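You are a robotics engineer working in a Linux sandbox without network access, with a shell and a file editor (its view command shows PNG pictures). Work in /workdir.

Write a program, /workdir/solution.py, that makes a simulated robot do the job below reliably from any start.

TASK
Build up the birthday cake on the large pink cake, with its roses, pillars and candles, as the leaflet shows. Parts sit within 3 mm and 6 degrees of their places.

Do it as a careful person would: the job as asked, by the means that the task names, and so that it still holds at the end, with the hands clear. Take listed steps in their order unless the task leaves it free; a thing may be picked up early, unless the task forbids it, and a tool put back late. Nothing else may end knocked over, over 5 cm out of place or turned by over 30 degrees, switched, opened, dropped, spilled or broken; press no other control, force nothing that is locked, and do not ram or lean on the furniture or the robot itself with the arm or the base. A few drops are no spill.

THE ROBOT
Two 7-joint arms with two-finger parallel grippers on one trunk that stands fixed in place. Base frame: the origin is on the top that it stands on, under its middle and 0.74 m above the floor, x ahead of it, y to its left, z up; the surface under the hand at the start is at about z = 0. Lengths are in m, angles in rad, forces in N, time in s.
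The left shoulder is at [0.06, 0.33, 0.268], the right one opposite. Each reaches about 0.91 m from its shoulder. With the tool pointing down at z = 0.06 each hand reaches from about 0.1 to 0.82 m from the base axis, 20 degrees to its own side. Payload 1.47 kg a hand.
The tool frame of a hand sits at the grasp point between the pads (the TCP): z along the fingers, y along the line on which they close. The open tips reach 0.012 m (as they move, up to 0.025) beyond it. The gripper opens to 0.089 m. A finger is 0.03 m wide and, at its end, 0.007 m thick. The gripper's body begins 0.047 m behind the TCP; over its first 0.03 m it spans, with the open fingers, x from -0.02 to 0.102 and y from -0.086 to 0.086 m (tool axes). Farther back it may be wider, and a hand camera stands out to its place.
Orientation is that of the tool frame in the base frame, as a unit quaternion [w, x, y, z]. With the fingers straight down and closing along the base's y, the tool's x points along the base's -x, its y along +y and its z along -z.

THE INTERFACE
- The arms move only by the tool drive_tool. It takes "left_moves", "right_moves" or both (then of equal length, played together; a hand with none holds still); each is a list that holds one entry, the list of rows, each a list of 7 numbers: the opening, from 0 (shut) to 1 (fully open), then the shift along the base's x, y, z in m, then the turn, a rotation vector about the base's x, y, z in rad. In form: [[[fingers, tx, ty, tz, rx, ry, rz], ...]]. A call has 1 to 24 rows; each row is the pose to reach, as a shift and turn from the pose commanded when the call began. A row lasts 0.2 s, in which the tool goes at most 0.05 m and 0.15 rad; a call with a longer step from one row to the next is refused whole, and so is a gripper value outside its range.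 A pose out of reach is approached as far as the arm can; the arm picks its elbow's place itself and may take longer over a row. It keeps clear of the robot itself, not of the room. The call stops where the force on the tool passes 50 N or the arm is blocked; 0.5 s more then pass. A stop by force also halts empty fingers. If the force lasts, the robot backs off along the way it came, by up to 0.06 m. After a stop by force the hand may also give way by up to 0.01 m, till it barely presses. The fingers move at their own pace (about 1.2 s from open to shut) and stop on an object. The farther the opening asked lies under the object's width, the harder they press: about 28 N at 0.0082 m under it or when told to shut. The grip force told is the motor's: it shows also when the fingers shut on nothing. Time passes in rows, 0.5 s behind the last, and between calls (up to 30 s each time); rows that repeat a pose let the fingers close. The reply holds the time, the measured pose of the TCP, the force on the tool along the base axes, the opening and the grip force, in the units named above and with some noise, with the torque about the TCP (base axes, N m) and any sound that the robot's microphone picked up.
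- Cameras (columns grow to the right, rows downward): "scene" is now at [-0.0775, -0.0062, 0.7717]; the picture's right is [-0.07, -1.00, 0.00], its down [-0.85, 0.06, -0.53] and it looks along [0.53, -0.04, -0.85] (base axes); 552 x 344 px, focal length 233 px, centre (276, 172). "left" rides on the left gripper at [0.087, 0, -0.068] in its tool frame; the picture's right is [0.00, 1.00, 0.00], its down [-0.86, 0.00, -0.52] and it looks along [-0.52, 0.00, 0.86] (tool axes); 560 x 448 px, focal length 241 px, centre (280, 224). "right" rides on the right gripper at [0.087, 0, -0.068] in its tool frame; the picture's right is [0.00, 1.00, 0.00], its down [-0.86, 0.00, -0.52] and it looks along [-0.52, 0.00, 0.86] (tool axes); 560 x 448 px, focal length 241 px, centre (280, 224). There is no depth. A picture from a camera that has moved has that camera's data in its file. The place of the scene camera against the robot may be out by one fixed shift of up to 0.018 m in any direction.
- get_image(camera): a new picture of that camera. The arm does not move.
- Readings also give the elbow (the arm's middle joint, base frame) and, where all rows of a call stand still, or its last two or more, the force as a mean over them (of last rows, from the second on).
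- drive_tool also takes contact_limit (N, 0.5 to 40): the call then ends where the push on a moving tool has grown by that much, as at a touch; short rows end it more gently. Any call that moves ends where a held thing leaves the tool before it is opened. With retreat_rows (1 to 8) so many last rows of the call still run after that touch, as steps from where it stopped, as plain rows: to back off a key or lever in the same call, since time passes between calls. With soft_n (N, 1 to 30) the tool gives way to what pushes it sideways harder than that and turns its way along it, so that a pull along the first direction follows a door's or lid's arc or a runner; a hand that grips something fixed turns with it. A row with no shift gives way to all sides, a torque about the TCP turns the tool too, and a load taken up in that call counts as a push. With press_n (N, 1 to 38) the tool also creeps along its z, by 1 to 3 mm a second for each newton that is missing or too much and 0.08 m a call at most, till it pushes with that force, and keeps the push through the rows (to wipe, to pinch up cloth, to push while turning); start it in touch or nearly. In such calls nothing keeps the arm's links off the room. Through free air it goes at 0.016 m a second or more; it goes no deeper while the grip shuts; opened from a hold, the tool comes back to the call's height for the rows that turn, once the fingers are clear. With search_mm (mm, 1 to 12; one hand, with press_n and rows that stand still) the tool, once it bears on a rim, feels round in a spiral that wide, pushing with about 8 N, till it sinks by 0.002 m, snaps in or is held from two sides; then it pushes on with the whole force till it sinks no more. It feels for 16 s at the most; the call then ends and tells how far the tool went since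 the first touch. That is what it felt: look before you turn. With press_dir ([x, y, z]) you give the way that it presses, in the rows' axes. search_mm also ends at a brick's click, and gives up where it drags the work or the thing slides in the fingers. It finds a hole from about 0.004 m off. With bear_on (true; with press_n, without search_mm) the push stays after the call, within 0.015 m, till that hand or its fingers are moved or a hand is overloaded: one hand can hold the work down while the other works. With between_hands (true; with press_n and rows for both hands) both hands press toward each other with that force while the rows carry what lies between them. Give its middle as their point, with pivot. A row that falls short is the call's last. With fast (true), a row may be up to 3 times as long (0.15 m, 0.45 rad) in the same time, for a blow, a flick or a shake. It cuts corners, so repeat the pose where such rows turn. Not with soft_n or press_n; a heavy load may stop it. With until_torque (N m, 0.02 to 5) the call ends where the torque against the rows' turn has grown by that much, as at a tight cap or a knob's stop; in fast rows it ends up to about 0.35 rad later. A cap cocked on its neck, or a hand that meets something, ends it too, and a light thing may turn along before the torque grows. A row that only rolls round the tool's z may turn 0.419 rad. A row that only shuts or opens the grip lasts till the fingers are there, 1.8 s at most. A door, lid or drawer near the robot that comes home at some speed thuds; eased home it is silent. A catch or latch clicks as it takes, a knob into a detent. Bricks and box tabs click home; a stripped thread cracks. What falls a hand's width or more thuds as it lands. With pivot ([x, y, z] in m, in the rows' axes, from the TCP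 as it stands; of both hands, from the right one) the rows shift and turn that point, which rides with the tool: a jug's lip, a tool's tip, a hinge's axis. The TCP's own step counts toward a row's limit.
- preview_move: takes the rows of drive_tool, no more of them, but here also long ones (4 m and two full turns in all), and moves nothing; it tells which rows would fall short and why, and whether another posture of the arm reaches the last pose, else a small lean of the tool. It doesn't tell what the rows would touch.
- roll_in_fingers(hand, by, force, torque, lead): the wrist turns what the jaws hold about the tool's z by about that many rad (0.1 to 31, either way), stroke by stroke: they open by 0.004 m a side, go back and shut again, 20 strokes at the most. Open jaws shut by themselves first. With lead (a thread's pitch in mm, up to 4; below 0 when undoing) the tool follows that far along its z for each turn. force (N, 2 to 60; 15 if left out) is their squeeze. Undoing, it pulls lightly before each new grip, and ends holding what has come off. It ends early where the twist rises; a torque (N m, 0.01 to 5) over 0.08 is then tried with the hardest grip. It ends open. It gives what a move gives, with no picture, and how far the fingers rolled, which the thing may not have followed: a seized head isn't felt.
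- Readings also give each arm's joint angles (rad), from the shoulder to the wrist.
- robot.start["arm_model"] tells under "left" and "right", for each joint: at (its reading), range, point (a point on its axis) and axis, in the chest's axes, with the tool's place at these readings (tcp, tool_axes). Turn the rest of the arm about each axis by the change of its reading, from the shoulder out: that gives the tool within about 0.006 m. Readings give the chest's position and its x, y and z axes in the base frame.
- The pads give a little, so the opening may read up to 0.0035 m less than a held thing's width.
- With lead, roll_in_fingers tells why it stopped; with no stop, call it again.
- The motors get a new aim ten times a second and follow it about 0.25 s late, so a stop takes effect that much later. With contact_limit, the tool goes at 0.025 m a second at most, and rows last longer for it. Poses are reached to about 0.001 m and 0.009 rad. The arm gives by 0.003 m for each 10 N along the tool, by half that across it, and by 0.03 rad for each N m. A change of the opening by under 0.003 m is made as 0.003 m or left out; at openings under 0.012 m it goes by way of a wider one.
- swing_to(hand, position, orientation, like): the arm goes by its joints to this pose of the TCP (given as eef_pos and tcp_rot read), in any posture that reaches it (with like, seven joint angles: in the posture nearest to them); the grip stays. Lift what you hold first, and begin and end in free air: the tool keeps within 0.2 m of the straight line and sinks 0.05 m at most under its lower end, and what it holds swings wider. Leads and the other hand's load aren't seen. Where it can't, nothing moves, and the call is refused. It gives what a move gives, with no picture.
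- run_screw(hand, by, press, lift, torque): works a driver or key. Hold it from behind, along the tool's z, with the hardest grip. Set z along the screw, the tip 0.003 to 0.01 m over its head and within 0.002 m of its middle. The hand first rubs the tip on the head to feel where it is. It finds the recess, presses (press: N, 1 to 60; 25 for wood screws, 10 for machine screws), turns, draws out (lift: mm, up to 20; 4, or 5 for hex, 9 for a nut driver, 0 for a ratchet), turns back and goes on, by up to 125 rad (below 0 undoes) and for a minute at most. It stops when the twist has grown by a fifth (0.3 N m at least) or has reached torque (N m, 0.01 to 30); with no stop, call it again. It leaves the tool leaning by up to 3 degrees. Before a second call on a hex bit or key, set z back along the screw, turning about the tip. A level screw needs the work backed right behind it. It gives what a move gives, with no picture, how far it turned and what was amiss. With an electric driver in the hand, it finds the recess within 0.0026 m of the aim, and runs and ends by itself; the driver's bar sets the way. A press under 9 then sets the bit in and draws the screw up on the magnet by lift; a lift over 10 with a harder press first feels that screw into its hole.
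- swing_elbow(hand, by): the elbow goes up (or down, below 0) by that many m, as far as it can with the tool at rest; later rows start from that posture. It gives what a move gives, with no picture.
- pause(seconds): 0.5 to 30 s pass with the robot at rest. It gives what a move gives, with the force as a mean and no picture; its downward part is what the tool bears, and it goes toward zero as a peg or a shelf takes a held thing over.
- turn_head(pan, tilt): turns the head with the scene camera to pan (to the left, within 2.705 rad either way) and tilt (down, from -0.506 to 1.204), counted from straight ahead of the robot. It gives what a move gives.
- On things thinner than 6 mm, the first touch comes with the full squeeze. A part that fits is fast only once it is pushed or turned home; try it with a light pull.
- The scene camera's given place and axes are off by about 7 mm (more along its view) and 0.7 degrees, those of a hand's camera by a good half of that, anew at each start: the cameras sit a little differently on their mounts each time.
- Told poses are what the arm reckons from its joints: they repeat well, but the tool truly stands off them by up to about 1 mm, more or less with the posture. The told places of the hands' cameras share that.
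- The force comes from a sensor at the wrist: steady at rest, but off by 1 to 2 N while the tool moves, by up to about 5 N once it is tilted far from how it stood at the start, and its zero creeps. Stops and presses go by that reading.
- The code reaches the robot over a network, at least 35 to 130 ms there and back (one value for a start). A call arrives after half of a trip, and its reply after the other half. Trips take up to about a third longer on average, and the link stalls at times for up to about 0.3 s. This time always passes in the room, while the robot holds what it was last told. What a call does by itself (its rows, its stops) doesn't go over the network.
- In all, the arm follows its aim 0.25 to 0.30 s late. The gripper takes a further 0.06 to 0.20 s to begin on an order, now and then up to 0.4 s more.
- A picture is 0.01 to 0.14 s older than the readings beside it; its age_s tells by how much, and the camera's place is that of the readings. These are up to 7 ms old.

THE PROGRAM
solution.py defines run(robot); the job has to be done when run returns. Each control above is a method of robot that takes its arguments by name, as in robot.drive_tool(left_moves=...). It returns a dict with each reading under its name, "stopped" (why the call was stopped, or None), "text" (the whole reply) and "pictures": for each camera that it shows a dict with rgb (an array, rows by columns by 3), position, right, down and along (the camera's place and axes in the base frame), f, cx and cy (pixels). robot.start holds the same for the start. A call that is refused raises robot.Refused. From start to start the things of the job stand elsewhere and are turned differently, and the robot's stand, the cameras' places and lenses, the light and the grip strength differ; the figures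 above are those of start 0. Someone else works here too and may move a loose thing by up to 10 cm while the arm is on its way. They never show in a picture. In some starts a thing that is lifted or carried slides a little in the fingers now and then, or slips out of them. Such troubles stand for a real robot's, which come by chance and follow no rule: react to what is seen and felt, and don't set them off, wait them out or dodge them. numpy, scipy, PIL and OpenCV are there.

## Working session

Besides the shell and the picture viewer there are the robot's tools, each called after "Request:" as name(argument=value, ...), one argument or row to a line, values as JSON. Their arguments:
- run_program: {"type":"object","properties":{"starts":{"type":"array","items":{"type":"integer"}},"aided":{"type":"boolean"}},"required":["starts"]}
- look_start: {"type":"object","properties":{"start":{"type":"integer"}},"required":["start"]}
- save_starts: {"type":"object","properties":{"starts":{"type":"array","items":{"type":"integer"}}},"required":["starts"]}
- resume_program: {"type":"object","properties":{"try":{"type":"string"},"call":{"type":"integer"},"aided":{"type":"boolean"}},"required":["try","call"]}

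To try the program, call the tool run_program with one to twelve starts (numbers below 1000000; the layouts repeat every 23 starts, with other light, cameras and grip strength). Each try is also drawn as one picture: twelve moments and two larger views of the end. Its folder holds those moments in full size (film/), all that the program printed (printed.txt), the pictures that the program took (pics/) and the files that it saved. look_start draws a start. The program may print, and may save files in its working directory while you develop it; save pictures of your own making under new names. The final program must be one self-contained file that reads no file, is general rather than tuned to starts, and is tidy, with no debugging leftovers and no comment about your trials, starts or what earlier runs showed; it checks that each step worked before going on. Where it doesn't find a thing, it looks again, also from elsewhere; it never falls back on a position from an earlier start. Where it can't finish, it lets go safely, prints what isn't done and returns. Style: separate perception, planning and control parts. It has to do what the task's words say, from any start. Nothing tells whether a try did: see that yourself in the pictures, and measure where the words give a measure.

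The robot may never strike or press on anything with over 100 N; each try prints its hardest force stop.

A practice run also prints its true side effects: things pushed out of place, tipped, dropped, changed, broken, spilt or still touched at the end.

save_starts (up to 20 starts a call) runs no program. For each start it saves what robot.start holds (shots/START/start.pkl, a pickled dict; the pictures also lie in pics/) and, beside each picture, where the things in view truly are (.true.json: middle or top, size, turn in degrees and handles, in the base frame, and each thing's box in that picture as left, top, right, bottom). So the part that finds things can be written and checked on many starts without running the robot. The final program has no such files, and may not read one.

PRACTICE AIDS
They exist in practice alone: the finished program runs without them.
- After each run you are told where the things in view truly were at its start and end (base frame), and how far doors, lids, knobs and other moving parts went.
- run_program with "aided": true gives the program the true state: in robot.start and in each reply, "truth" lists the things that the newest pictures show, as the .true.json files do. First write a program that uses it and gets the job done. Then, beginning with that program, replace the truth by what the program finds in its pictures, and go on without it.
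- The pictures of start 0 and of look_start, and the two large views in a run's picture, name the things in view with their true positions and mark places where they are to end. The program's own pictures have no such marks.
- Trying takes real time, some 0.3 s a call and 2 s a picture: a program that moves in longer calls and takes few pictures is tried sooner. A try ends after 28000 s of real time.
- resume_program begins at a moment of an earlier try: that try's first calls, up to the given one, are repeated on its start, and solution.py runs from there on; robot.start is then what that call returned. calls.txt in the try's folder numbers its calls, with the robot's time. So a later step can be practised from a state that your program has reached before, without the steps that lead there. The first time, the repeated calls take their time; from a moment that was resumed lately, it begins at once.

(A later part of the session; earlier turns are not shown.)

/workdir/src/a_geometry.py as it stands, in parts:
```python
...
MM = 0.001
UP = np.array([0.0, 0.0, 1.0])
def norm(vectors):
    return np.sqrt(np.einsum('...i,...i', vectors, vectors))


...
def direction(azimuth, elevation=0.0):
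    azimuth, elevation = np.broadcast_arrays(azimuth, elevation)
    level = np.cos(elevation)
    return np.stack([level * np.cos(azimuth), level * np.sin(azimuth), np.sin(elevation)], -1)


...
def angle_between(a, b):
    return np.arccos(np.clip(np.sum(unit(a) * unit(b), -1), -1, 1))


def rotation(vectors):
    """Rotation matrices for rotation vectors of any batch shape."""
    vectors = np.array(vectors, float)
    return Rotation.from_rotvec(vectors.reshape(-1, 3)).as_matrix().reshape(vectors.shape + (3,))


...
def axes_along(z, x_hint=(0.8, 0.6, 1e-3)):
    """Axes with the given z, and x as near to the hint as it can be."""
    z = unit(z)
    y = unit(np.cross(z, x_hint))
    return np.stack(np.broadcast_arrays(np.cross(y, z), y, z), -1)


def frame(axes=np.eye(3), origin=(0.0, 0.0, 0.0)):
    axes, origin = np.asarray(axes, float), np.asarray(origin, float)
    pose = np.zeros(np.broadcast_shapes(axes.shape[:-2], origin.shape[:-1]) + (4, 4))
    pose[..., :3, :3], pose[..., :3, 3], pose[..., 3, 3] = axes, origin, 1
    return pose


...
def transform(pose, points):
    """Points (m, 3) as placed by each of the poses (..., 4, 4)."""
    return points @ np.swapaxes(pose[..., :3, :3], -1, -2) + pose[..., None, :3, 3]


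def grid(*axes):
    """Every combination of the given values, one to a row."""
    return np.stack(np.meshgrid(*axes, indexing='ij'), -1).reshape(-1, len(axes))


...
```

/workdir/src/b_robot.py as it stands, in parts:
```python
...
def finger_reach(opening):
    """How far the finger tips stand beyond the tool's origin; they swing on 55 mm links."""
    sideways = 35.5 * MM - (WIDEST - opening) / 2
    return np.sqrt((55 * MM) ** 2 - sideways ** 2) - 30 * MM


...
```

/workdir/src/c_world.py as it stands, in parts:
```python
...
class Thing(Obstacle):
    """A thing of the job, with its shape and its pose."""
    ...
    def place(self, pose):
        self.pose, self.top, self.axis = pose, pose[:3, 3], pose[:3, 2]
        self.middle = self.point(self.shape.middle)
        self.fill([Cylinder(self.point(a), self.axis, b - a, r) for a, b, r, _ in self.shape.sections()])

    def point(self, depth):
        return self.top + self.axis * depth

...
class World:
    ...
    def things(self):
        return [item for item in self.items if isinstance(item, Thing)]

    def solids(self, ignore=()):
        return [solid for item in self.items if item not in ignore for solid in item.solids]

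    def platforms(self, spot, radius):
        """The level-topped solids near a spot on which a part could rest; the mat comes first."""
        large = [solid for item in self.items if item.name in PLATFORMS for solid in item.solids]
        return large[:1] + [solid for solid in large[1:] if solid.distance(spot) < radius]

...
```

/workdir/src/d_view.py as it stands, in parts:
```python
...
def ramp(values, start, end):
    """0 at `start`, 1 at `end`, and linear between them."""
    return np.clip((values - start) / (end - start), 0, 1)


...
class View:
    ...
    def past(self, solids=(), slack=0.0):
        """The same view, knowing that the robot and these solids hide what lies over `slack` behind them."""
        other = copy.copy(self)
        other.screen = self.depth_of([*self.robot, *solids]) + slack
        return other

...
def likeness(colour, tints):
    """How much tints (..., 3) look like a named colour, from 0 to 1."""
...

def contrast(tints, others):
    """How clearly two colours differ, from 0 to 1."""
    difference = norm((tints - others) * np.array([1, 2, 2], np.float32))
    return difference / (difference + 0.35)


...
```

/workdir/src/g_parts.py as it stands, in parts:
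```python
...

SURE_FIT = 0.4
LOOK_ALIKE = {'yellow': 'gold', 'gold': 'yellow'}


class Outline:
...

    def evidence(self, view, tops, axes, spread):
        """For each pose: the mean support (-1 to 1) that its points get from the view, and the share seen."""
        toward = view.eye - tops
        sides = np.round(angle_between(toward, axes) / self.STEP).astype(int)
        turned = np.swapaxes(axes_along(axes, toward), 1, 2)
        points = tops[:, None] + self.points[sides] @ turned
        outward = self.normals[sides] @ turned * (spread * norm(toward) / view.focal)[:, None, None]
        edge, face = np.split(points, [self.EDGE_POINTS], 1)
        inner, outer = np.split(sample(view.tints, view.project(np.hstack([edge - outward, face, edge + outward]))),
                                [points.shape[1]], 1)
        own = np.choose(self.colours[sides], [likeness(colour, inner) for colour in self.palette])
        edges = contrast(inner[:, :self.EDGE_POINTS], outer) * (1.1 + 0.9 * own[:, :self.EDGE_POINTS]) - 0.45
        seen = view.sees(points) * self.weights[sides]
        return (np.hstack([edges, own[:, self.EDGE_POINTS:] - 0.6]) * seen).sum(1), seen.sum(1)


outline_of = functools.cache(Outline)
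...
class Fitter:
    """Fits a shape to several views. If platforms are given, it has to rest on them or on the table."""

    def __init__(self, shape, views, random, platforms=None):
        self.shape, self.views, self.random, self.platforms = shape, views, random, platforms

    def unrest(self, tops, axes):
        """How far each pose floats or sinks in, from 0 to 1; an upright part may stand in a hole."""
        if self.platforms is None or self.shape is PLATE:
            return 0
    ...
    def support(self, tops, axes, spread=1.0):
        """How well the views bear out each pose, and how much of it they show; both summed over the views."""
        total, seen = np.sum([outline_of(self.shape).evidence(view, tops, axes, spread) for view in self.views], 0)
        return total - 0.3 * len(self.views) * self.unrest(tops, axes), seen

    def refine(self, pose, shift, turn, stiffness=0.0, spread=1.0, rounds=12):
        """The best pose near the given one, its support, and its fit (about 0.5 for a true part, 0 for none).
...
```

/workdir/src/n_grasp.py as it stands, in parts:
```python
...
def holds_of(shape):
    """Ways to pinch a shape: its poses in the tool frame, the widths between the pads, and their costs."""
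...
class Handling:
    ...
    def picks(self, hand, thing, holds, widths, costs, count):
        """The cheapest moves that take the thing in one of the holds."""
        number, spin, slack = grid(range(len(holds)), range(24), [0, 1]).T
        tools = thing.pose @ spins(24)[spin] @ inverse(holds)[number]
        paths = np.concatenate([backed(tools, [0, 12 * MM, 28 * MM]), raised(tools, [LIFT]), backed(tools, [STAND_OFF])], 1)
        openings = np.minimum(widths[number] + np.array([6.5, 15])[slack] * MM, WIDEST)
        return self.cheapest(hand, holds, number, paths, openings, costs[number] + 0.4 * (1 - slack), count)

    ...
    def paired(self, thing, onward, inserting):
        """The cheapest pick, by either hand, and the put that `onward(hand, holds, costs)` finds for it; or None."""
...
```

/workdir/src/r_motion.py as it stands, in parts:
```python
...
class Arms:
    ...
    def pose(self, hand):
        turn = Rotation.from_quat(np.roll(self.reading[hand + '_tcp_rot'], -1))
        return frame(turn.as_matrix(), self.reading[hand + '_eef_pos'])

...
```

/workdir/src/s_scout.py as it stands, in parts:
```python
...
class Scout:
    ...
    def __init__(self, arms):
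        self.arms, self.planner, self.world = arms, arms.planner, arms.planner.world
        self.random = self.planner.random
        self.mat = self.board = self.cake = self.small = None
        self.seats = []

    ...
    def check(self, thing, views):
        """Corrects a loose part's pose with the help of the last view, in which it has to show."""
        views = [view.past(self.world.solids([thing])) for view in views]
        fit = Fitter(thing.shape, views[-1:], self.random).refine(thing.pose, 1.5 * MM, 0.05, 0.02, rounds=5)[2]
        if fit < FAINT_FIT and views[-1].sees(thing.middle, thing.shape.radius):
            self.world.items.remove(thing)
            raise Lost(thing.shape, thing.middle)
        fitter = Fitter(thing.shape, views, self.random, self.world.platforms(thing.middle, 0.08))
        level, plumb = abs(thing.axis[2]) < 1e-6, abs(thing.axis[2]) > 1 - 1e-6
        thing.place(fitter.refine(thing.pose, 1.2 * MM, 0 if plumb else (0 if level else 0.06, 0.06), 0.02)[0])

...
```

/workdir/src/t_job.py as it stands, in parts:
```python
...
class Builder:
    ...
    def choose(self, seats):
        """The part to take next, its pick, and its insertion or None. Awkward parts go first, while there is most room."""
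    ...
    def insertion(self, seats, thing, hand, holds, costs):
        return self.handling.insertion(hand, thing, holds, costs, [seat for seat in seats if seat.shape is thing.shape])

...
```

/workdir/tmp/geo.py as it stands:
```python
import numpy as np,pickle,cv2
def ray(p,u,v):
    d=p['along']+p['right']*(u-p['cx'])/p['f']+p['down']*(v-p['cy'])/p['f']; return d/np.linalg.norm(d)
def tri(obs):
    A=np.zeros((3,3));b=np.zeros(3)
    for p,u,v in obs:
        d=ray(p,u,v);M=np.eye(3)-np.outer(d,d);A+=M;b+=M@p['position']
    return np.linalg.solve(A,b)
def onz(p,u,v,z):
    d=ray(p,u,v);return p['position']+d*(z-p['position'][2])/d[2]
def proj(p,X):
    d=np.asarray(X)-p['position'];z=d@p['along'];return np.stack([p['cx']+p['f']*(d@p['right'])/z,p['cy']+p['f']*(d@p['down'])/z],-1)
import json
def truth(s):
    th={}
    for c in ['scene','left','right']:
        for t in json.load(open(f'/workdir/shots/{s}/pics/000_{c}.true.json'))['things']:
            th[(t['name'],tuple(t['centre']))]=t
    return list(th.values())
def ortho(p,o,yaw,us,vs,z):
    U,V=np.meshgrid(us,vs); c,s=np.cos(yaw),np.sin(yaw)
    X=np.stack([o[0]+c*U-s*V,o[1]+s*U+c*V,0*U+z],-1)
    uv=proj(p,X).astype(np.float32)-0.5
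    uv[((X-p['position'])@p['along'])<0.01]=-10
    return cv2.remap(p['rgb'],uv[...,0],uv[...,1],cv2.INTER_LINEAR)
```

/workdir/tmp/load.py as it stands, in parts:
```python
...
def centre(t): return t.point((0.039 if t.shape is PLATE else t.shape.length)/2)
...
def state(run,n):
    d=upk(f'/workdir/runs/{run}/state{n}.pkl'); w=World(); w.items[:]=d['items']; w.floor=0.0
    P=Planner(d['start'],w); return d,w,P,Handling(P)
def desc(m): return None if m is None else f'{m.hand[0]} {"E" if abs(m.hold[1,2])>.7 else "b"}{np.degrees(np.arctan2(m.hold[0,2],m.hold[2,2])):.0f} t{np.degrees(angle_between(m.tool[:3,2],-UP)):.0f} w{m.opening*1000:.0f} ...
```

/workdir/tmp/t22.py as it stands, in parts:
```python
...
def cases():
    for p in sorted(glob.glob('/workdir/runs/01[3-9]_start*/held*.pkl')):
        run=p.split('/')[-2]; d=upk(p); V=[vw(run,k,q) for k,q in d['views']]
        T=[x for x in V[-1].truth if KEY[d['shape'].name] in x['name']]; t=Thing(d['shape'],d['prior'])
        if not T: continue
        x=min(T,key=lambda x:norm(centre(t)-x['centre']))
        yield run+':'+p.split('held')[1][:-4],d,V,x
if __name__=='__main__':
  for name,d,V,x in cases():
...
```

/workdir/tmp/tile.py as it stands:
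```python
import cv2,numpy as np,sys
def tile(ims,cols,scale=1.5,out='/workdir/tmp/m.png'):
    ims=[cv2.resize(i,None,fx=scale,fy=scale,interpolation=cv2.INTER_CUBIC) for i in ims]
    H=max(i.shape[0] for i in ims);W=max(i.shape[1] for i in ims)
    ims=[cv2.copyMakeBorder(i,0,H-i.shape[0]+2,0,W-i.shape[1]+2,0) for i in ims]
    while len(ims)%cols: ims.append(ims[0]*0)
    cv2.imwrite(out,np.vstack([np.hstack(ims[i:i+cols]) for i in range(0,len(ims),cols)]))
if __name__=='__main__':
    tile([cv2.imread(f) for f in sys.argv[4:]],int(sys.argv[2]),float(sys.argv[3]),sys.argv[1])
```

```bash
cd /workdir && cat > tmp/t23.py <<'E'
exec(open('/workdir/tmp/load.py').read())
for n in (299,):
    d,w,P,H=state('013_start4',n); seats=[s for s in d['scout']['seats'][0] if not s.part]; placed=[s.part for s in d['scout']['seats'][0]]
    t=[t for t in w.things() if t.shape is seats[0].shape and t not in placed][0]
    holds,widths,costs=holds_of(t.shape); pit=np.round(np.degrees(np.arctan2(holds[:,0,2],holds[:,2,2])))
    for i in np.flatnonzero((pit==-60)|(pit==-70)|(pit==-50)):
        k=[i]; a=H.picks('left',t,holds[k],widths[k],costs[k],99); b=H.insertion('left',t,holds[k],costs[k],seats)
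        if widths[i]>.01: print(pit[i],np.round(transform(holds[i],np.array([[0,0,.01]]))[0]*1000-[0,0,finger_reach(widths[i])*1000],1),desc(a[0]) if a else None,'|',desc(b))
    # which lying directions give direct plans
    for spot in ([0.59,0.228],[0.60,0.07],[0.48,0.31]):
        out=[]
        for az in range(0,360,30):
            ax=direction(np.radians(az)); t.place(frame(axes_along(ax),np.r_[spot,0.0208]-ax*.018))
            r=H.paired(t,lambda h,ho,c:H.insertion(h,t,ho,c,seats),True); out.append(f'{az}:'+(desc(r[1])[:6]+desc(r[1])[-4:] if r else '-'))
        print(spot,*out)
E
time OMP_NUM_THREADS=1 python3 tmp/t23.py
```

```text
-70.0 [-9.   0.  -4.5] None | l b-70 t70 w30 c1.7
-70.0 [-9.  0. -8.] None | l b-70 t70 w30 c1.6
-70.0 [ -9.   0. -13.] None | l b-70 t70 w30 c1.8
-70.0 [ 0.   0.  -4.5] l b-70 t20 w36 c2.1 | None
-70.0 [ 0.  0. -8.] None | None
-70.0 [  0.   0. -13.] None | None
-70.0 [ 9.   0.  -4.5] l b-70 t20 w36 c1.1 | None
-70.0 [ 9.  0. -8.] l b-70 t20 w36 c1.9 | None
-70.0 [  9.   0. -13.] None | None
-60.0 [-9.   0.  -4.5] None | l b-60 t60 w30 c1.5
-60.0 [-9.  0. -8.] None | l b-60 t60 w30 c1.6
-60.0 [ -9.   0. -13.] None | l b-60 t60 w30 c1.8
-60.0 [ 0.   0.  -4.5] None | None
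-60.0 [ 0.  0. -8.] None | None
-60.0 [  0.   0. -13.] None | None
-60.0 [ 9.   0.  -4.5] l b-60 t30 w36 c1.2 | None
-60.0 [ 9.  0. -8.] l b-60 t30 w36 c2.2 | None
-60.0 [  9.   0. -13.] None | None
-50.0 [-9.   0.  -4.5] None | l b-50 t50 w30 c1.4
-50.0 [-9.  0. -8.] None | l b-50 t50 w30 c1.5
-50.0 [ -9.   0. -13.] None | l b-50 t50 w30 c2.2
-50.0 [ 0.   0.  -4.5] None | l b-50 t50 w30 c3.4
-50.0 [ 0.  0. -8.] None | None
-50.0 [  0.   0. -13.] None | None
-50.0 [ 9.   0.  -4.5] None | None
-50.0 [ 9.  0. -8.] None | None
-50.0 [  9.   0. -13.] None | None
[0.59, 0.228] 0:l b80 c5.0 30:l b80 c4.9 60:l b80 c4.8 90:l b80 c5.0 120:l b80 c5.9 150:- 180:- 210:l b80 c6.2 240:l b80 c5.3 270:l b80 c4.8 300:- 330:-
[0.6, 0.07] 0:l b80 c4.8 30:r b80 c4.6 60:l b80 c4.8 90:l b80 c5.4 120:l b80 c6.3 150:- 180:- 210:l b80 c5.7 240:l b80 c4.8 270:l b80 c4.8 300:l b80 c4.8 330:l b80 c4.8
[0.48, 0.31] 0:- 30:- 60:l b80 c4.8 90:l b80 c5.0 120:- 150:- 180:- 210:- 240:l b80 c5.7 270:l b80 c4.8 300:l b80 c4.9 330:-
real	0m59.132s
user	0m58.238s
sys	0m0.227s
```

```bash
cd /workdir && for f in t13 t16 t17 dry all; do echo "--- $f"; cat tmp/$f.* | cut -c1-220; done; cat src/e_scene.py | head -80
```

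```text
--- t13
exec(open('/workdir/tmp/load.py').read())
SH={s.name:s for s in (PLATE,*ROSES.values(),CANDLE,PILLAR,HOLDER,BIG_CAKE,SMALL_CAKE)}
def desc(m): return f'{m.hand[0]} {"E" if abs(m.hold[1,2])>.7 else "b"}{np.degrees(np.arctan2(m.hold[0,2],m.hold[2,2])):.0f} t{np.degrees(angle_between(m.tool[:3,2],-UP)):.0f} w{m.opening*1000:.0f} c{m.cost:.1f}'
for s in map(int,sys.argv[1:]):
    d=laid(s); w=d['world']; P=[Thing(SH[n],p) for n,p in pickle.load(open(f'tmp/parts{s}.pkl','rb'))][2:21]
    for t in P: w.add(t)
    pl=Planner(d['start'],w); H=Handling(pl); cake=d['cake']; small=w.things()[1]; out=[]; t00=time.time()
    seats={'red rose':[0,2,4],'yellow rose':[1,3,5],'pillar':[6,7,8,9]}
    seats={k:[cake@frame(origin=BIG_CAKE.holes[i]-UP*SH[k].shoulder) for i in v] for k,v in seats.items()}
    seats['plate']=[cake@frame(origin=-UP*.08)]; sp=cake@frame(origin=-UP*.11)
    seats['holder']=[sp@frame(origin=h-UP*.015) for h in SMALL_CAKE.holes]; seats['candle']=[sp@frame(origin=h-UP*.06) for h in SMALL_CAKE.holes]
    for name in ('red rose','yellow rose','pillar','plate','holder','candle'):
        if name=='holder': small.place(sp)
        todo=[t for t in P if t.name==name]
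        for seat in sorted(seats[name],key=lambda p:-p[0,3]):
            for t in todo:
                r=H.paired(t,lambda h,holds,c:H.insertion(h,t,holds,c,seat),True)
                if r: break
            tag=''
            if not r:
                for t in todo:
                    r=H.paired(t,lambda h,holds,c:H.laying(h,t,holds,c,H.free_spots(h,d['board'],t)),False); tag='LAY '
                    if r: break
            tilt=np.degrees(angle_between(t.axis,-UP))
            if not r: out.append(f'{name[:3]}{P.index(t)}/{tilt:.0f} NONE')
            elif tag or r[1].cost>4.0: out.append(f'{name[:3]}{P.index(t)}/{tilt:.0f} {tag}{desc(r[0])} > c{r[1].cost:.1f}')
            todo.remove(t); t.place(seat)
    print(s,f'{time.time()-t00:.0f}s',' | '.join(out),flush=True)
--- t16
exec(open('/workdir/tmp/dry.py').read())
for s in map(int,sys.argv[1:]):
    b=setup(s); H=b.handling
    t=b.scout.loose(ROSES['red'])[0]
    for step in (0,4):
      if step==4:
        for st in b.scout.seats[:4]:
            for seat in st:
                x=b.scout.loose(seat.shape)[0]; x.place(seat.pose); seat.part=x
        t=b.scout.loose(HOLDER)[0]
      holds,widths,costs=holds_of(t.shape); pit=np.round(np.degrees(np.arctan2(holds[:,0,2],holds[:,2,2])))
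      line=f'{s} {t.name[:3]}'
      for seat in b.scout.seats[step]:
        line+=f' |{np.round(seat.mouth[:2],2)}'
        for h in HANDS:
            ok=[int(p) for p in (90,80,70,60,-60,-70,-80,-90) if H.insertion(h,t,holds[(pit==p)&(widths>.01)],costs[(pit==p)&(widths>.01)],seat)]
            line+=f' {h[0]}{min(ok+[0])},{max(ok+[0])}'
      print(line.replace('  ',' '))
    sp=H.free_spots('left',b.scout.board,t)[0]
    if s in (0,7):
      for sh in (ROSES['red'],HOLDER):
        t=Thing(sh,frame(axes_along(direction(azimuth_of(sp-b.planner.arms['left'].shoulder)),UP),sp+UP*sh.radius)); holds,widths,costs=holds_of(sh)
        P=H.picks('left',t,holds,widths,costs,999)
        print(sorted({(int(np.round(np.degrees(np.arctan2(p.hold[0,2],p.hold[2,2])))),int(np.round(1000*(p.hold[0,3]+p.hold[0,2]*sh.grips[0])))) for p in P if p.opening>2*sh.radius}))
--- t17
exec(open('/workdir/tmp/dry.py').read())
s=int(sys.argv[1]); b=setup(s); H=b.handling; H.free_spots
t=b.scout.loose(ROSES['red'])[0]
for hand in HANDS[:1]:
  for sp in H.free_spots(hand,b.scout.board,t)[:1]:
    print('spot',sp)
    for a in np.arange(0,360,60):
        ax=direction(azimuth_of(b.planner.arms[hand].shoulder-sp)+np.radians(a)); t.place(frame(axes_along(ax,UP),sp+UP*t.shape.radius-ax*.018)); line=f'{a}:'
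        for seat in b.scout.seats[0][::2]:
            r=H.paired(t,functools.partial(b.insertion,[seat],t),True)
            line+=f' | {np.round(seat.mouth[:2],2)} '+(f'{desc(r[0])} x{1000*(r[0].hold[0,3]+r[0].hold[0,2]*.01):.0f} > {r[1].cost:.1f}' if r else 'none')
        print(line)
--- dry
# dry run of the planning: kinematic robot, perception replaced by the world's own belief
exec(open('/workdir/tmp/load.py').read())
import traceback
SH={s.name:s for s in (PLATE,*ROSES.values(),CANDLE,PILLAR,HOLDER,BIG_CAKE,SMALL_CAKE)}
class Refused(Exception): pass
class Fake:
    Refused=Refused
    def __init__(s,st):
        s.start=st; s.o=dict(st); s.arms={h:Arm(st,h) for h in HANDS}; s.n=0
    def set(s,h,q,T=None):
        if T is None: T=s.arms[h].forward(np.array([q]))[0][0]
        s.o=dict(s.o); s.o[h+'_joint angles']=list(q); s.o[h+'_eef_pos']=T[:3,3].tolist(); s.o[h+'_tcp_rot']=np.roll(Rotation.from_matrix(T[:3,:3]).as_quat(),1).tolist(); s.o['stopped']=None; s.n+=1
    def swing_to(s,hand,position,orientation,like):
        s.o['clock']+=1.05+1.05*np.abs(np.array(like)-s.o[hand+'_joint angles']).max(); s.set(hand,like,frame(Rotation.from_quat(np.roll(orientation,-1)).as_matrix(),position)); return s.o
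    def drive_tool(s,**k):
        for h in HANDS:
            if h+'_moves' not in k: continue
            rows=np.array(k[h+'_moves'][0]); r=rows[-1]; now=s.b.arms.pose(h); T=frame(rotation(r[4:])@now[:3,:3],now[:3,3]+r[1:4])
            st=np.diff(np.vstack([0*r,rows]),axis=0); assert norm(st[:,1:4]).max()<=.05 and norm(st[:,4:]).max()<=.15 and len(rows)<=24,'rows'
            q,ok=s.arms[h].postures(T); i=norm(q-s.o[h+'_joint angles']).argmin()
            if not ok[i]: s.notes+=[] if 'ik?' in s.notes else ['ik?']
            s.set(h,q[i],T); s.o[h+'_opening']=r[0]*WIDEST if r[0]>0 else 0.02
        s.o['clock']+=1+.2*len(rows); return s.o
    def pause(s,seconds): s.o['clock']+=1.1; return s.o
class FV:
    def __init__(s,pose,hand): s.pose=pose; s.eye=pose[:3,3]; s.hand=hand
    def past(s,*a): return s
def picture(arms,hand): arms.robot.o['clock']+=1; return FV(arms.pose(hand)@MOUNT,hand)
Arms.picture=picture
Scout.check=lambda s,t,v:None
Scout.register=lambda s,v,*a:v
Fitter.refine=lambda s,pose,*a,**k:(pose,1,.5)
def height_over_seat(v,seat): return 0,.5
def turn_to_feet(v,p): return p,.5
_ins=Scout.inspect
def inspect(s,t): G['t']=t; return _ins(s,t)
Scout.inspect=inspect; G={}
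def find_parts(*a): return [(.5,G['t'])]
def desc(m): return f'{m.hand[0]} {"E" if abs(m.hold[1,2])>.7 else "b"}{np.degrees(np.arctan2(m.hold[0,2],m.hold[2,2])):.0f} t{np.degrees(angle_between(m.tool[:3,2],-UP)):.0f} c{m.cost:.1f}'
_ld=Builder.lay_down
def lay_down(b,h,t):
    _ld(b,h,t); t.place(frame(axes_along(t.axis*[1,1,0],UP),t.top*[1,1,0]+UP*(level_under(t.top,b.world.platforms(t.top,0)[:1])+t.shape.radius))); b.arms.robot.notes.append('LAY')
Builder.lay_down=lay_down
_rt=Planner.route
def route(s,hand,a,b,body,rival):
    r=_rt(s,hand,a,b,body,rival)
    if r is None: G['b'].arms.robot.notes.append(f'noroute[{hand[0]} {np.round(a,1)}>{np.round(b,1)} ends{np.round(s.clearance(hand,np.array([a,b]),body,rival),3)}]')
    return r
if 'v' in sys.argv or 1: Planner.route=route
def setup(s):
    d=laid(s); r=Fake(d['start']); b=r.b=Builder(r); w=b.world; w.items[:]=[d['world'].items[1],d['world'].items[0]]+d['world'].items[2:]; w.floor=0
    for n,p in pickle.load(open(f'tmp/parts{s}.pkl','rb'))[2:21]: w.add(Thing(SH[n],p))
    sc=b.scout; sc.mat=d['mat']; sc.board=d['board']; sc.cake,sc.small=w.things()[:2]; sc.seats=seats_of(sc.cake,sc.small); r.notes=[]; G['b']=b; return b
def dry(s):
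    b=setup(s); r=b.arms.robot; t0=time.time(); out=[]; sh=np.mean([a.shoulder for a in b.planner.arms.values()],0)
    for step in b.scout.seats:
        while free:=[x for x in step if not x.part]:
            r.notes=[]
            try:
                if free[0].shape is SMALL_CAKE and not hasattr(b,'stack'): b.scout.small.place(free[0].pose); free[0].part=b.scout.small
                for _ in range(5):
                    if not any(x.part for x in free): b.advance(free)
                if not any(x.part for x in free): raise Setback('loop')
            except Setback as e:
                r.notes.append(f'FAIL {e} @'+'>'.join(f.name for f in traceback.extract_tb(e.__traceback__)[2:]))
                if 'dbg' in sys.argv: return b,free
                if b.held: t=b.held[1]; h=b.held[0]; b.forget_hold(); b.world.add(t); r.o[h+'_opening']=.03
                else: t=b.scout.loose(free[0].shape)[-1]
                seat=min((x for x in free if x.shape is t.shape),key=lambda x:norm(x.mouth-t.top)); t.place(seat.pose); seat.part=t
            seat=[x for x in free if x.part][0]
            if r.notes: out.append(f'{seat.shape.name[:3]}{seat.hole}:'+','.join(r.notes))
    print(s,f'cpu {time.time()-t0:.0f}s t={r.o["clock"]:.0f} n={r.n}',' | '.join(out),flush=True)
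if __name__=='__main__' and sys.argv[0].endswith('dry.py'):
    for s in map(int,sys.argv[1:]): dry(s)
--- all
cd /workdir; export OMP_NUM_THREADS=1 OPENBLAS_NUM_THREADS=1; (python3 $1 0 1 2 3 4 6 > tmp/o1.txt 2>&1 & python3 $1 7 9 11 13 18 19 > tmp/o2.txt 2>&1; wait); cat tmp/o1.txt tmp/o2.txt
# ======================================================================================
# Perception: the table's layout
# ======================================================================================

def find_mat(view):
    """The pose of the grey rectangle that has wood all round it, and how well it fits (0 to 1)."""
    picture = np.dstack([likeness(colour, view.tints) for colour in ('grey', 'wood')])
    step = 5 * MM
    across = np.arange(-0.85, 0.85, step)
    inner = np.round(2 * MAT_HALF[1::-1] / step).astype(int)
    best = (0.0, None)
    for yaw in np.radians(np.arange(0, 180, 1.5)):
        cells = transform(frame(about(2, yaw), (0.45, 0, MAT_TOP)), grid(across, across, [0]))
        pixels = view.project(cells.reshape(len(across), -1, 3))
        colours = sample(picture, pixels)
        inside = cv2.boxFilter(colours, -1, tuple(inner), normalize=False) / inner.prod()
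        around = cv2.boxFilter(colours, -1, tuple(inner + 16), normalize=False) / inner.prod() - inside
        score = (inside - around) @ [1, -1] * ramp(around[..., 1], 0.05, 0.15)
        score *= np.hypot(across, across[:, None]) < 0.4
        if score.max() > best[0]:
            best = (score.max(), frame(about(2, yaw), cells[score.argmax()]))
    return best[1], best[0]


def find_board(views, mat):
    """The board's pose from the holes in its racks, given roughly where the mat lies; and the fit."""
    turns = np.radians(np.arange(-5, 5.1, 0.2))
    rough = upright(mat[:3, 3] + UP * (BOARD.length - MAT_TOP), azimuth_of(mat[:3, 0]))
    return match_holes(views, BOARD, rough, 0.06, np.r_[turns, turns + np.pi])


def colour_cast(views, board):
    """How far a camera's tints are off, judged by the grey mat in its views."""
    points = transform(board, grid(np.linspace(-0.4, 0.4, 40), np.linspace(-0.13, 0.13, 13), [BOARD.length - MAT_TOP]))
    tints = np.vstack([sample(view.tints, view.project(points[view.sees(points)])) for view in views])
    warmth = tints[:, 1] - tints[:, 2]
    return (np.median(tints[warmth < np.median(warmth)], 0) - [0, -0.06, 0.01]) * [0, 1, 1]


def find_leaflet(views, board, random):
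    """The pose of the pale sheet that stands beside the board, and how well it fits (0 to 1)."""
    border = np.array([(0, a, b) for a, b in grid(*[np.linspace(-1, 1, 7)] * 2) if max(abs(a), abs(b)) == 1])
    face = SHEET_HALF * grid([0], *[np.linspace(-0.75, 0.75, 4)] * 2)

    def sheet(values, lean):
        return frame(about(2, values[..., 2]) @ about(1, -lean), values * [1, 1, 0]) @ frame(origin=SHEET_HALF * UP)

    def score(values, lean, band):
        sheets = sheet(values, lean)
        points = transform(sheets, np.vstack([face, border * (SHEET_HALF - band), border * (SHEET_HALF + band)]))
        total, count = 0, 1.5
        for view in views:
            in_front = np.sum(unit(view.eye - sheets[:, :3, 3]) * sheets[:, :3, 0], -1) > 0.25
            seen = (view.sees(points) * in_front[:, None])[:, :-len(border)]
            inside, inner, outer = np.split(sample(view.tints, view.project(points)), [len(face), -len(border)], 1)
            edge = likeness('white', inner) * contrast(inner, outer) * (1 - likeness('white', outer))
            total, count = total + seen * np.hstack([likeness('white', inside) - 0.2, 2 * edge - 0.2]), count + seen
        return (total / count).mean(1)

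    tries = grid(np.arange(0, 1, 0.05), np.arange(-0.9, 0.9, 0.05), np.radians(np.arange(0, 360, 15)))
    local = transform(inverse(board), tries * [1, 1, 0])
    tries = tries[(np.abs(local[:, :2]) > MAT_HALF[:2] - 0.03).any(1) & (norm(local) < 0.8)]
    found = []
    for lean in SHEET_LEANS:
        for values in tries[np.argsort(-score(tries, lean, 0.04))[:5]]:
            for band in (0.025, 0.01, 0.004):
                values, fit = search(functools.partial(score, lean=lean, band=band), values,
                                     band * np.array([1, 1, 5]), random, 5, 40)
            found.append((sheet(values, lean), fit))
    return max(found, key=lambda entry: entry[1])
```

```bash
cd /workdir && python3 - <<'E'
import re
p='src/d_view.py'; s=open(p).read()
s=s.replace("""        'wood':""","""        'pale': lambda: ramp(light, 3.7, 4.1) * ramp(red, 0.75, 0.5) * ramp(blue, -0.6, -0.35) * ramp(blue - red, 0.12, 0.04),
        'wood':""")
s=s.replace('''def contrast(tints, others):
    """How clearly two colours differ, from 0 to 1."""
    difference = norm((tints - others) * np.array([1, 2, 2], np.float32))
    return difference / (difference + 0.35)''','''def contrast(tints, others, half=0.35):
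    """How clearly two colours differ, from 0 to 1; a difference of `half` gives 0.5."""
    difference = norm((tints - others) * np.array([1, 2, 2], np.float32))
    return difference / (difference + half)''')
open(p,'w').write(s)
p='src/g_parts.py'; s=open(p).read()
s=s.replace('''    def evidence(self, view, tops, axes, spread):
        """For each pose: the mean support (-1 to 1) that its points get from the view, and the share seen."""''','''    def evidence(self, view, tops, axes, spread, by_cake=False):
        """For each pose: the mean support (-1 to 1) that its points get from the view, and the share seen.

        By a cake, white takes on the cake's colour: there faint edges count, and none that lack the part's colour.
        """''')
s=s.replace('''        own = np.choose(self.colours[sides], [likeness(colour, inner) for colour in self.palette])
        edges = contrast(inner[:, :self.EDGE_POINTS], outer) * (1.1 + 0.9 * own[:, :self.EDGE_POINTS]) - 0.45
''','''        palette = ['pale' if by_cake and colour in ('white', 'dull') else colour for colour in self.palette]
        own = np.choose(self.colours[sides], [likeness(colour, inner) for colour in palette])
        half, anyhow, bar = NEAR if by_cake else (0.35, 1.1, 0.45)
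        edges = contrast(inner[:, :self.EDGE_POINTS], outer, half) * (anyhow + (2 - anyhow) * own[:, :self.EDGE_POINTS]) - bar
''')
s=s.replace("SURE_FIT = 0.4\n","SURE_FIT = 0.4\nNEAR = (0.15, 0.4, 0.7)\n")
s=s.replace("""[outline_of(self.shape).evidence(view, tops, axes, spread) for view in self.views], 0)""","""[outline_of(self.shape).evidence(view, tops, axes, spread, self.platforms is None)
                              for view in self.views], 0)""")
s=s.replace('''"""Fits a shape to several views. If platforms are given, it has to rest on them or on the table."""''','''"""Fits a shape to several views. With platforms it has to rest on them or on the table; without, it is by a cake."""''')
s=s.replace("def __init__(self, shape, views, random, platforms=None):","def __init__(self, shape, views, random, platforms=None):")
open(p,'w').write(s)
p='src/s_scout.py'; s=open(p).read()
s=s.replace('''        views = [view.past(self.world.solids([thing])) for view in views]
        fit = Fitter(thing.shape, views[-1:], self.random).refine''','''        views, platforms = [view.past(self.world.solids([thing])) for view in views], self.world.platforms(thing.middle, 0.08)
        fit = Fitter(thing.shape, views[-1:], self.random, platforms).refine''')
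s=s.replace("fitter = Fitter(thing.shape, views, self.random, self.world.platforms(thing.middle, 0.08))","fitter = Fitter(thing.shape, views, self.random, platforms)")
open(p,'w').write(s)
E
cat > tmp/t24.py <<'E'
exec(open('/workdir/tmp/t22.py').read().replace("if __name__=='__main__':","if 0:"))
rng=np.random.default_rng(1)
def fit2(shape,views,pose,tool,random,stiff,margin):
    fitter=Fitter(shape,views,random)
    pad=tool[:3,3]+tool[:3,2]*(finger_reach(0.02)-8*MM); pad=pose[:3,3]+pose[:3,2]*np.clip((pad-pose[:3,3])@pose[:3,2],0,shape.length)
    sl=grid(np.radians(np.arange(-36,37,4)),*[np.arange(-3,4)*2*MM]*2)
    turns=rotation(np.outer(sl[:,0],tool[:3,1]))
    tops=pad+turns@(pose[:3,3]-pad)+sl[:,1:]@tool[:3,[0,2]].T
    sc=fitter.support(tops,turns@pose[:3,2],1.6)[0]-0.01*norm(sl/[.15,3*MM,3*MM])**2*.3
    i=sc.argmax(); slid=frame(turns[i]@pose[:3,:3],tops[i])
    a=fitter.refine(pose,0.8*MM,(0.03,0.015),stiff); b=fitter.refine(slid,1*MM,(0.04,0.015),stiff/2)
    r=b if b[1]>a[1]+margin else a
    return r[0],r[2],b[1]-a[1]
C=[]
for name,d,V,x in cases():
    t=Thing(d['shape'],d['prior'])
    if x['tilt']<=2 and norm((centre(t)-x['centre']))<1.5*MM: C.append((name,d,[v.past([s for i in d['items'] for s in i.solids]) for v in V],x,t))
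print(len(C))
for NEAR in eval(sys.argv[1]):
    e0=[];e1=[];g0=[];f=[];bad=[]; rng=np.random.default_rng(1)
    for name,d,V,x,t in C:
        sh=t.shape; tool=V[0].tool; tip=lambda p:p[:3,3]+p[:3,2]*sh.length
        ref=np.array(x['centre'])-UP*sh.length/2
        p,fit,g=fit2(sh,V,t.pose,tool,rng,.02,.06); e0.append([norm((tip(p)-ref)[:2])*1000,np.degrees(angle_between(p[:3,2],-UP))]); g0.append(g); f.append(fit)
        for k in range(3):
            pad=t.point(.01); R=rotation(tool[:3,1]*rng.choice([-1,1])*rng.uniform(.1,.4)); dx=tool[:3,[0,2]]@rng.normal(0,2*MM,2)
            q=frame(R@t.pose[:3,:3],pad+R@(t.top-pad)+dx)
            p,fit,g=fit2(sh,V,q,tool,rng,.02,.06); e1.append([norm((tip(p)-ref)[:2])*1000,np.degrees(angle_between(p[:3,2],-UP))])
            if e1[-1][0]>2: bad.append(f'{name[9:]}:{e1[-1][0]:.0f}/{g:.2f}')
    print(NEAR,'true',np.round(np.percentile(e0,[50,90,100],axis=0).T,1).tolist(),'gain',np.round(np.percentile(g0,[50,90,100]),2),'fit',np.round(np.percentile(f,[0,10,50]),2),'slid',np.round(np.percentile(e1,[50,90,100],axis=0).T,1).tolist(),*bad)
E
time OMP_NUM_THREADS=1 python3 tmp/t24.py "[(0.15,0.4,0.7),(0.25,0.4,0.55),(0.35,0.4,0.45),(0.1,0.4,0.8),(0.15,0.0,0.7),(0.15,0.8,0.7)]"
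```

```text
21
(0.15, 0.4, 0.7) true [[0.6, 1.3, 3.1], [1.0, 2.0, 2.3]] gain [-0.    0.03  0.03] fit [0.24 0.33 0.52] slid [[0.6, 2.6, 10.7], [1.7, 4.8, 8.4]] 19:203:3/0.29 19:81:2/0.20 19:81:2/0.27 19:81:2/0.20 3:109:2/0.01 3:109:2/0.16 3:109:2/0.00 3:121:2/0.01 3:121:2/-0.01 3:121:2/0.22 3:238:3/0.37 3:238:3/-0.08 3:238:4/0.11 3:309:11/0.24 4:270:4/-0.00 4:270:4/-0.02 4:270:3/0.02
(0.25, 0.4, 0.55) true [[0.6, 1.2, 3.1], [1.0, 1.9, 2.4]] gain [0.   0.01 0.02] fit [0.25 0.35 0.54] slid [[0.6, 2.6, 10.7], [1.6, 4.7, 8.5]] 19:81:2/0.22 19:81:2/0.20 19:81:2/0.23 3:109:3/0.05 3:109:2/0.16 3:121:2/0.22 3:238:3/0.28 3:238:3/0.00 3:238:2/0.09 3:309:11/0.22 4:270:4/0.04 4:270:4/-0.01 4:270:4/0.07
(0.35, 0.4, 0.45) true [[0.6, 1.1, 2.2], [1.0, 1.9, 2.2]] gain [0.   0.02 0.02] fit [0.25 0.34 0.54] slid [[0.6, 2.6, 11.0], [1.7, 4.6, 9.0]] 19:81:2/0.23 19:81:2/0.26 19:81:2/0.19 3:109:3/0.05 3:109:2/0.16 3:109:2/0.01 3:238:3/0.25 3:238:3/0.00 3:309:11/0.21 4:270:4/0.03 4:270:4/-0.02 4:270:4/0.07
(0.1, 0.4, 0.8) true [[0.6, 1.2, 3.1], [1.1, 2.4, 2.9]] gain [0.   0.02 0.03] fit [0.23 0.34 0.53] slid [[0.8, 3.0, 10.4], [1.7, 5.6, 8.7]] 0:192:2/0.05 19:203:4/0.32 19:81:2/0.26 19:81:2/0.26 19:81:2/0.19 3:109:2/0.01 3:109:2/0.09 3:109:2/-0.00 3:121:2/0.02 3:238:3/0.36 3:238:4/-0.06 3:238:3/0.13 3:309:10/0.25 4:270:4/-0.00 4:270:3/0.00 4:270:3/0.03
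(0.15, 0.0, 0.7) true [[0.6, 1.3, 3.1], [1.1, 2.4, 3.4]] gain [-0.    0.    0.02] fit [0.19 0.3  0.51] slid [[0.8, 3.2, 10.7], [1.8, 4.6, 8.7]] 19:203:4/0.40 19:203:4/0.23 19:203:4/0.04 19:81:2/0.20 19:81:2/0.24 19:81:2/0.19 3:109:3/0.02 3:109:2/0.17 3:109:2/-0.00 3:121:2/0.02 3:121:2/0.24 3:238:3/0.32 3:238:3/-0.11 3:238:3/0.17 3:309:11/0.26 4:270:4/0.01 4:270:3/0.00 4:270:3/0.08
(0.15, 0.8, 0.7) true [[0.6, 1.0, 1.9], [1.0, 1.8, 2.2]] gain [0.   0.02 0.04] fit [0.3  0.38 0.55] slid [[0.6, 2.3, 10.5], [1.6, 4.8, 8.2]] 19:81:2/0.21 19:81:2/0.27 3:109:3/0.03 3:238:2/0.30 3:238:3/0.10 3:309:10/0.23 4:270:3/0.04 4:270:4/-0.01 4:270:3/0.05
real	0m51.752s
user	0m46.710s
sys	0m4.505s
```

```bash
cd /workdir && grep -E 'contact_limit=3.0|STOPPED' runs/013_start0/log.txt | sed 's/q=.*\]//;s/rt=[0-9]* cpu=[0-9.]*//' | cut -c1-200 | tail -9; echo;  grep -E '^   #(31[0-9]) ' runs/013_start3/log.txt | sed 's/q=.*\]//;s/rt=[0-9]* cpu=[0-9.]*//' | cut -c1-170; grep -h -B3 'pressed' runs/013_start{3,4}/log.txt | grep contact_limit=1 | sed 's/q=.*\]//;s/rt=[0-9]* cpu=[0-9.]*//' | cut -c1-170 | head -14
```

```text
   #78 drive_tool  t=143.4 contact_limit=3.0 left n=12 d=[ 0.   0.2 -8.1] p=[0.5304, 0.0024, 0.1259] F=[0.2, 0.2, -0.5] w=0.0212 
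   #115 drive_tool  t=197.2 contact_limit=3.0 right n=12 d=[-0.1  0.3 -8. ] p=[0.4334, -0.0881, 0.1275] F=[-1.0, 0.7, 0.2] w=0.0216  STOPPED stopped in row 11 (right hand): the force on the tool chang
   #124 drive_tool  t=208.2 contact_limit=3.0 right n=12 d=[-0.1 -0.1 -8.7] p=[0.4338, -0.0881, 0.1261] F=[-0.3, 0.0, 0.5] w=0.0216 
   #160 drive_tool  t=259.9 contact_limit=3.0 right n=12 d=[ 0.3 -0.1 -8. ] p=[0.4048, 0.0385, 0.1292] F=[0.3, 0.6, 0.3] w=0.0212 
   #219 drive_tool  t=343.4 contact_limit=3.0 right n=14 d=[-1.6  1.3 -9.8] p=[0.5136, -0.074, 0.136] F=[1.3, -2.0, 1.6] w=0.0216  STOPPED stopped in row 7 (right hand): the force on the tool changed 
   #241 drive_tool  t=368.1 contact_limit=3.0 right n=11 d=[ 0.1 -0.3 -7.5] p=[0.5104, -0.0669, 0.1322] F=[1.3, -1.6, 1.5] w=0.0216  STOPPED stopped in row 7 (right hand): the force on the tool change
   #250 drive_tool  t=378.8 contact_limit=3.0 right n=11 d=[-0.1  0.1 -7.7] p=[0.51, -0.0657, 0.1315] F=[1.3, -1.7, 1.5] w=0.0216  STOPPED stopped in row 9 (right hand): the force on the tool changed 
   #259 drive_tool  t=389.6 contact_limit=3.0 right n=12 d=[ 0.1 -0.2 -8.7] p=[0.5113, -0.0671, 0.1305] F=[1.2, -1.9, 1.9] w=0.0216  STOPPED stopped in row 10 (right hand): the force on the tool chang

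   #310 drive_tool  t=450.5  right n=5 d=[ -0.3  -1.2 -16.3] p=[0.4973, -0.0542, 0.1434] F=[-0.05, -0.44, 0.19] w=0.0173 
   #311 drive_tool  t=452.0  right n=4 d=[-0.4 -0.  -1.5] p=[0.4974, -0.0543, 0.1415] F=[0.04, -0.28, -0.02] w=0.0173 
   #312 drive_tool  t=454.9 contact_limit=3.0 right n=11 d=[-0.5  0.1 -7.6] p=[0.4968, -0.0548, 0.1341] F=[0.9, -1.0, 0.5] w=0.0173 
   #313 drive_tool  t=458.4 contact_limit=14.0 right n=14 d=[  0.    0.  -17.2] p=[0.4963, -0.0547, 0.1169] F=[1.87, -1.71, 1.56] w=0.0173 
   #314 drive_tool  t=459.6  right n=1 d=[0. 0. 0.] p=[0.4963, -0.0537, 0.1166] F=[0.44, -0.64, 0.43] w=0.0317 
   #315 drive_tool  t=460.9  right n=3 d=[ 0.  0. 15.] p=[0.4963, -0.0542, 0.132] F=[0.3, -0.5, 0.0] w=0.0317 
   #316 drive_tool  t=462.2  right n=3 d=[ 0.6 -0.  51.9] p=[0.497, -0.0544, 0.1837] F=[0.1, -0.1, -0.1] w=0.0317 
   #317 pause  t=463.3 seconds=0.5
   #318 get_image  t=None camera=right {'taken': ''}
   #319 get_image  t=None camera=left {'taken': ''}
   #78 drive_tool  t=147.9 contact_limit=14.0 left n=6 d=[ 0.   0.  -5.1] p=[0.5363, -0.0108, 0.1204] F=[0.03, 0.13, 0.03] w=0.0211 
   #79 drive_tool  t=149.2 contact_limit=13.77 left n=3 d=[ 0.   0.  -0.6] p=[0.5363, -0.0109, 0.1194] F=[-0.07, 0.02, -0.03] w=0.0211 
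   #131 drive_tool  t=212.5 contact_limit=14.0 right n=6 d=[ 0.   0.  -5.1] p=[0.4444, -0.1057, 0.1193] F=[0.06, -0.21, -0.15] w=0.0221 
   #168 drive_tool  t=262.9 contact_limit=14.0 right n=6 d=[ 0.   0.  -5.9] p=[0.4089, 0.0204, 0.1232] F=[-0.09, -0.11, 0.05] w=0.0221 
   #207 drive_tool  t=311.7 contact_limit=14.0 right n=6 d=[ 0.   0.  -5.9] p=[0.5162, -0.0801, 0.122] F=[0.14, -0.13, 0.27] w=0.0221 
   #242 drive_tool  t=361.3 contact_limit=14.0 right n=6 d=[ 0.   0.  -5.4] p=[0.4815, 0.0434, 0.1212] F=[-0.21, -0.36, 0.03] w=0.0221 
   #277 drive_tool  t=408.8 contact_limit=14.0 right n=6 d=[ 0.   0.  -5.5] p=[0.3897, -0.052, 0.121] F=[-0.13, -0.36, 0.19] w=0.0211 
   #313 drive_tool  t=458.4 contact_limit=14.0 right n=14 d=[  0.    0.  -17.2] p=[0.4963, -0.0547, 0.1169] F=[1.87, -1.71, 1.56] w=0.0173 
   #103 drive_tool  t=177.9 contact_limit=14.0 left n=6 d=[ 0.  0. -6.] p=[0.504, 0.1272, 0.112] F=[0.31, -1.1, -0.84] w=0.0209 
   #169 drive_tool  t=274.0 contact_limit=14.0 right n=6 d=[ 0.  0. -6.] p=[0.4937, 0.1892, 0.1228] F=[-0.01, -0.21, -0.09] w=0.022 
   #206 drive_tool  t=325.3 contact_limit=14.0 left n=6 d=[ 0.  0. -6.] p=[0.4252, 0.0813, 0.1196] F=[0.35, 0.13, -0.05] w=0.0212 
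   #240 drive_tool  t=372.3 contact_limit=14.0 left n=6 d=[ 0.   0.  -5.6] p=[0.423, 0.233, 0.1196] F=[0.51, 0.06, 0.0] w=0.0216 
   #274 drive_tool  t=422.6 contact_limit=14.0 left n=6 d=[ 0.   0.  -5.5] p=[0.3632, 0.1916, 0.1227] F=[-0.42, 1.97, 1.17] w=0.0212 
   #275 drive_tool  t=423.8 contact_limit=13.23 left n=3 d=[ 0.   0.  -0.7] p=[0.3633, 0.1919, 0.1216] F=[-0.11, 0.64, 0.53] w=0.0212 
```

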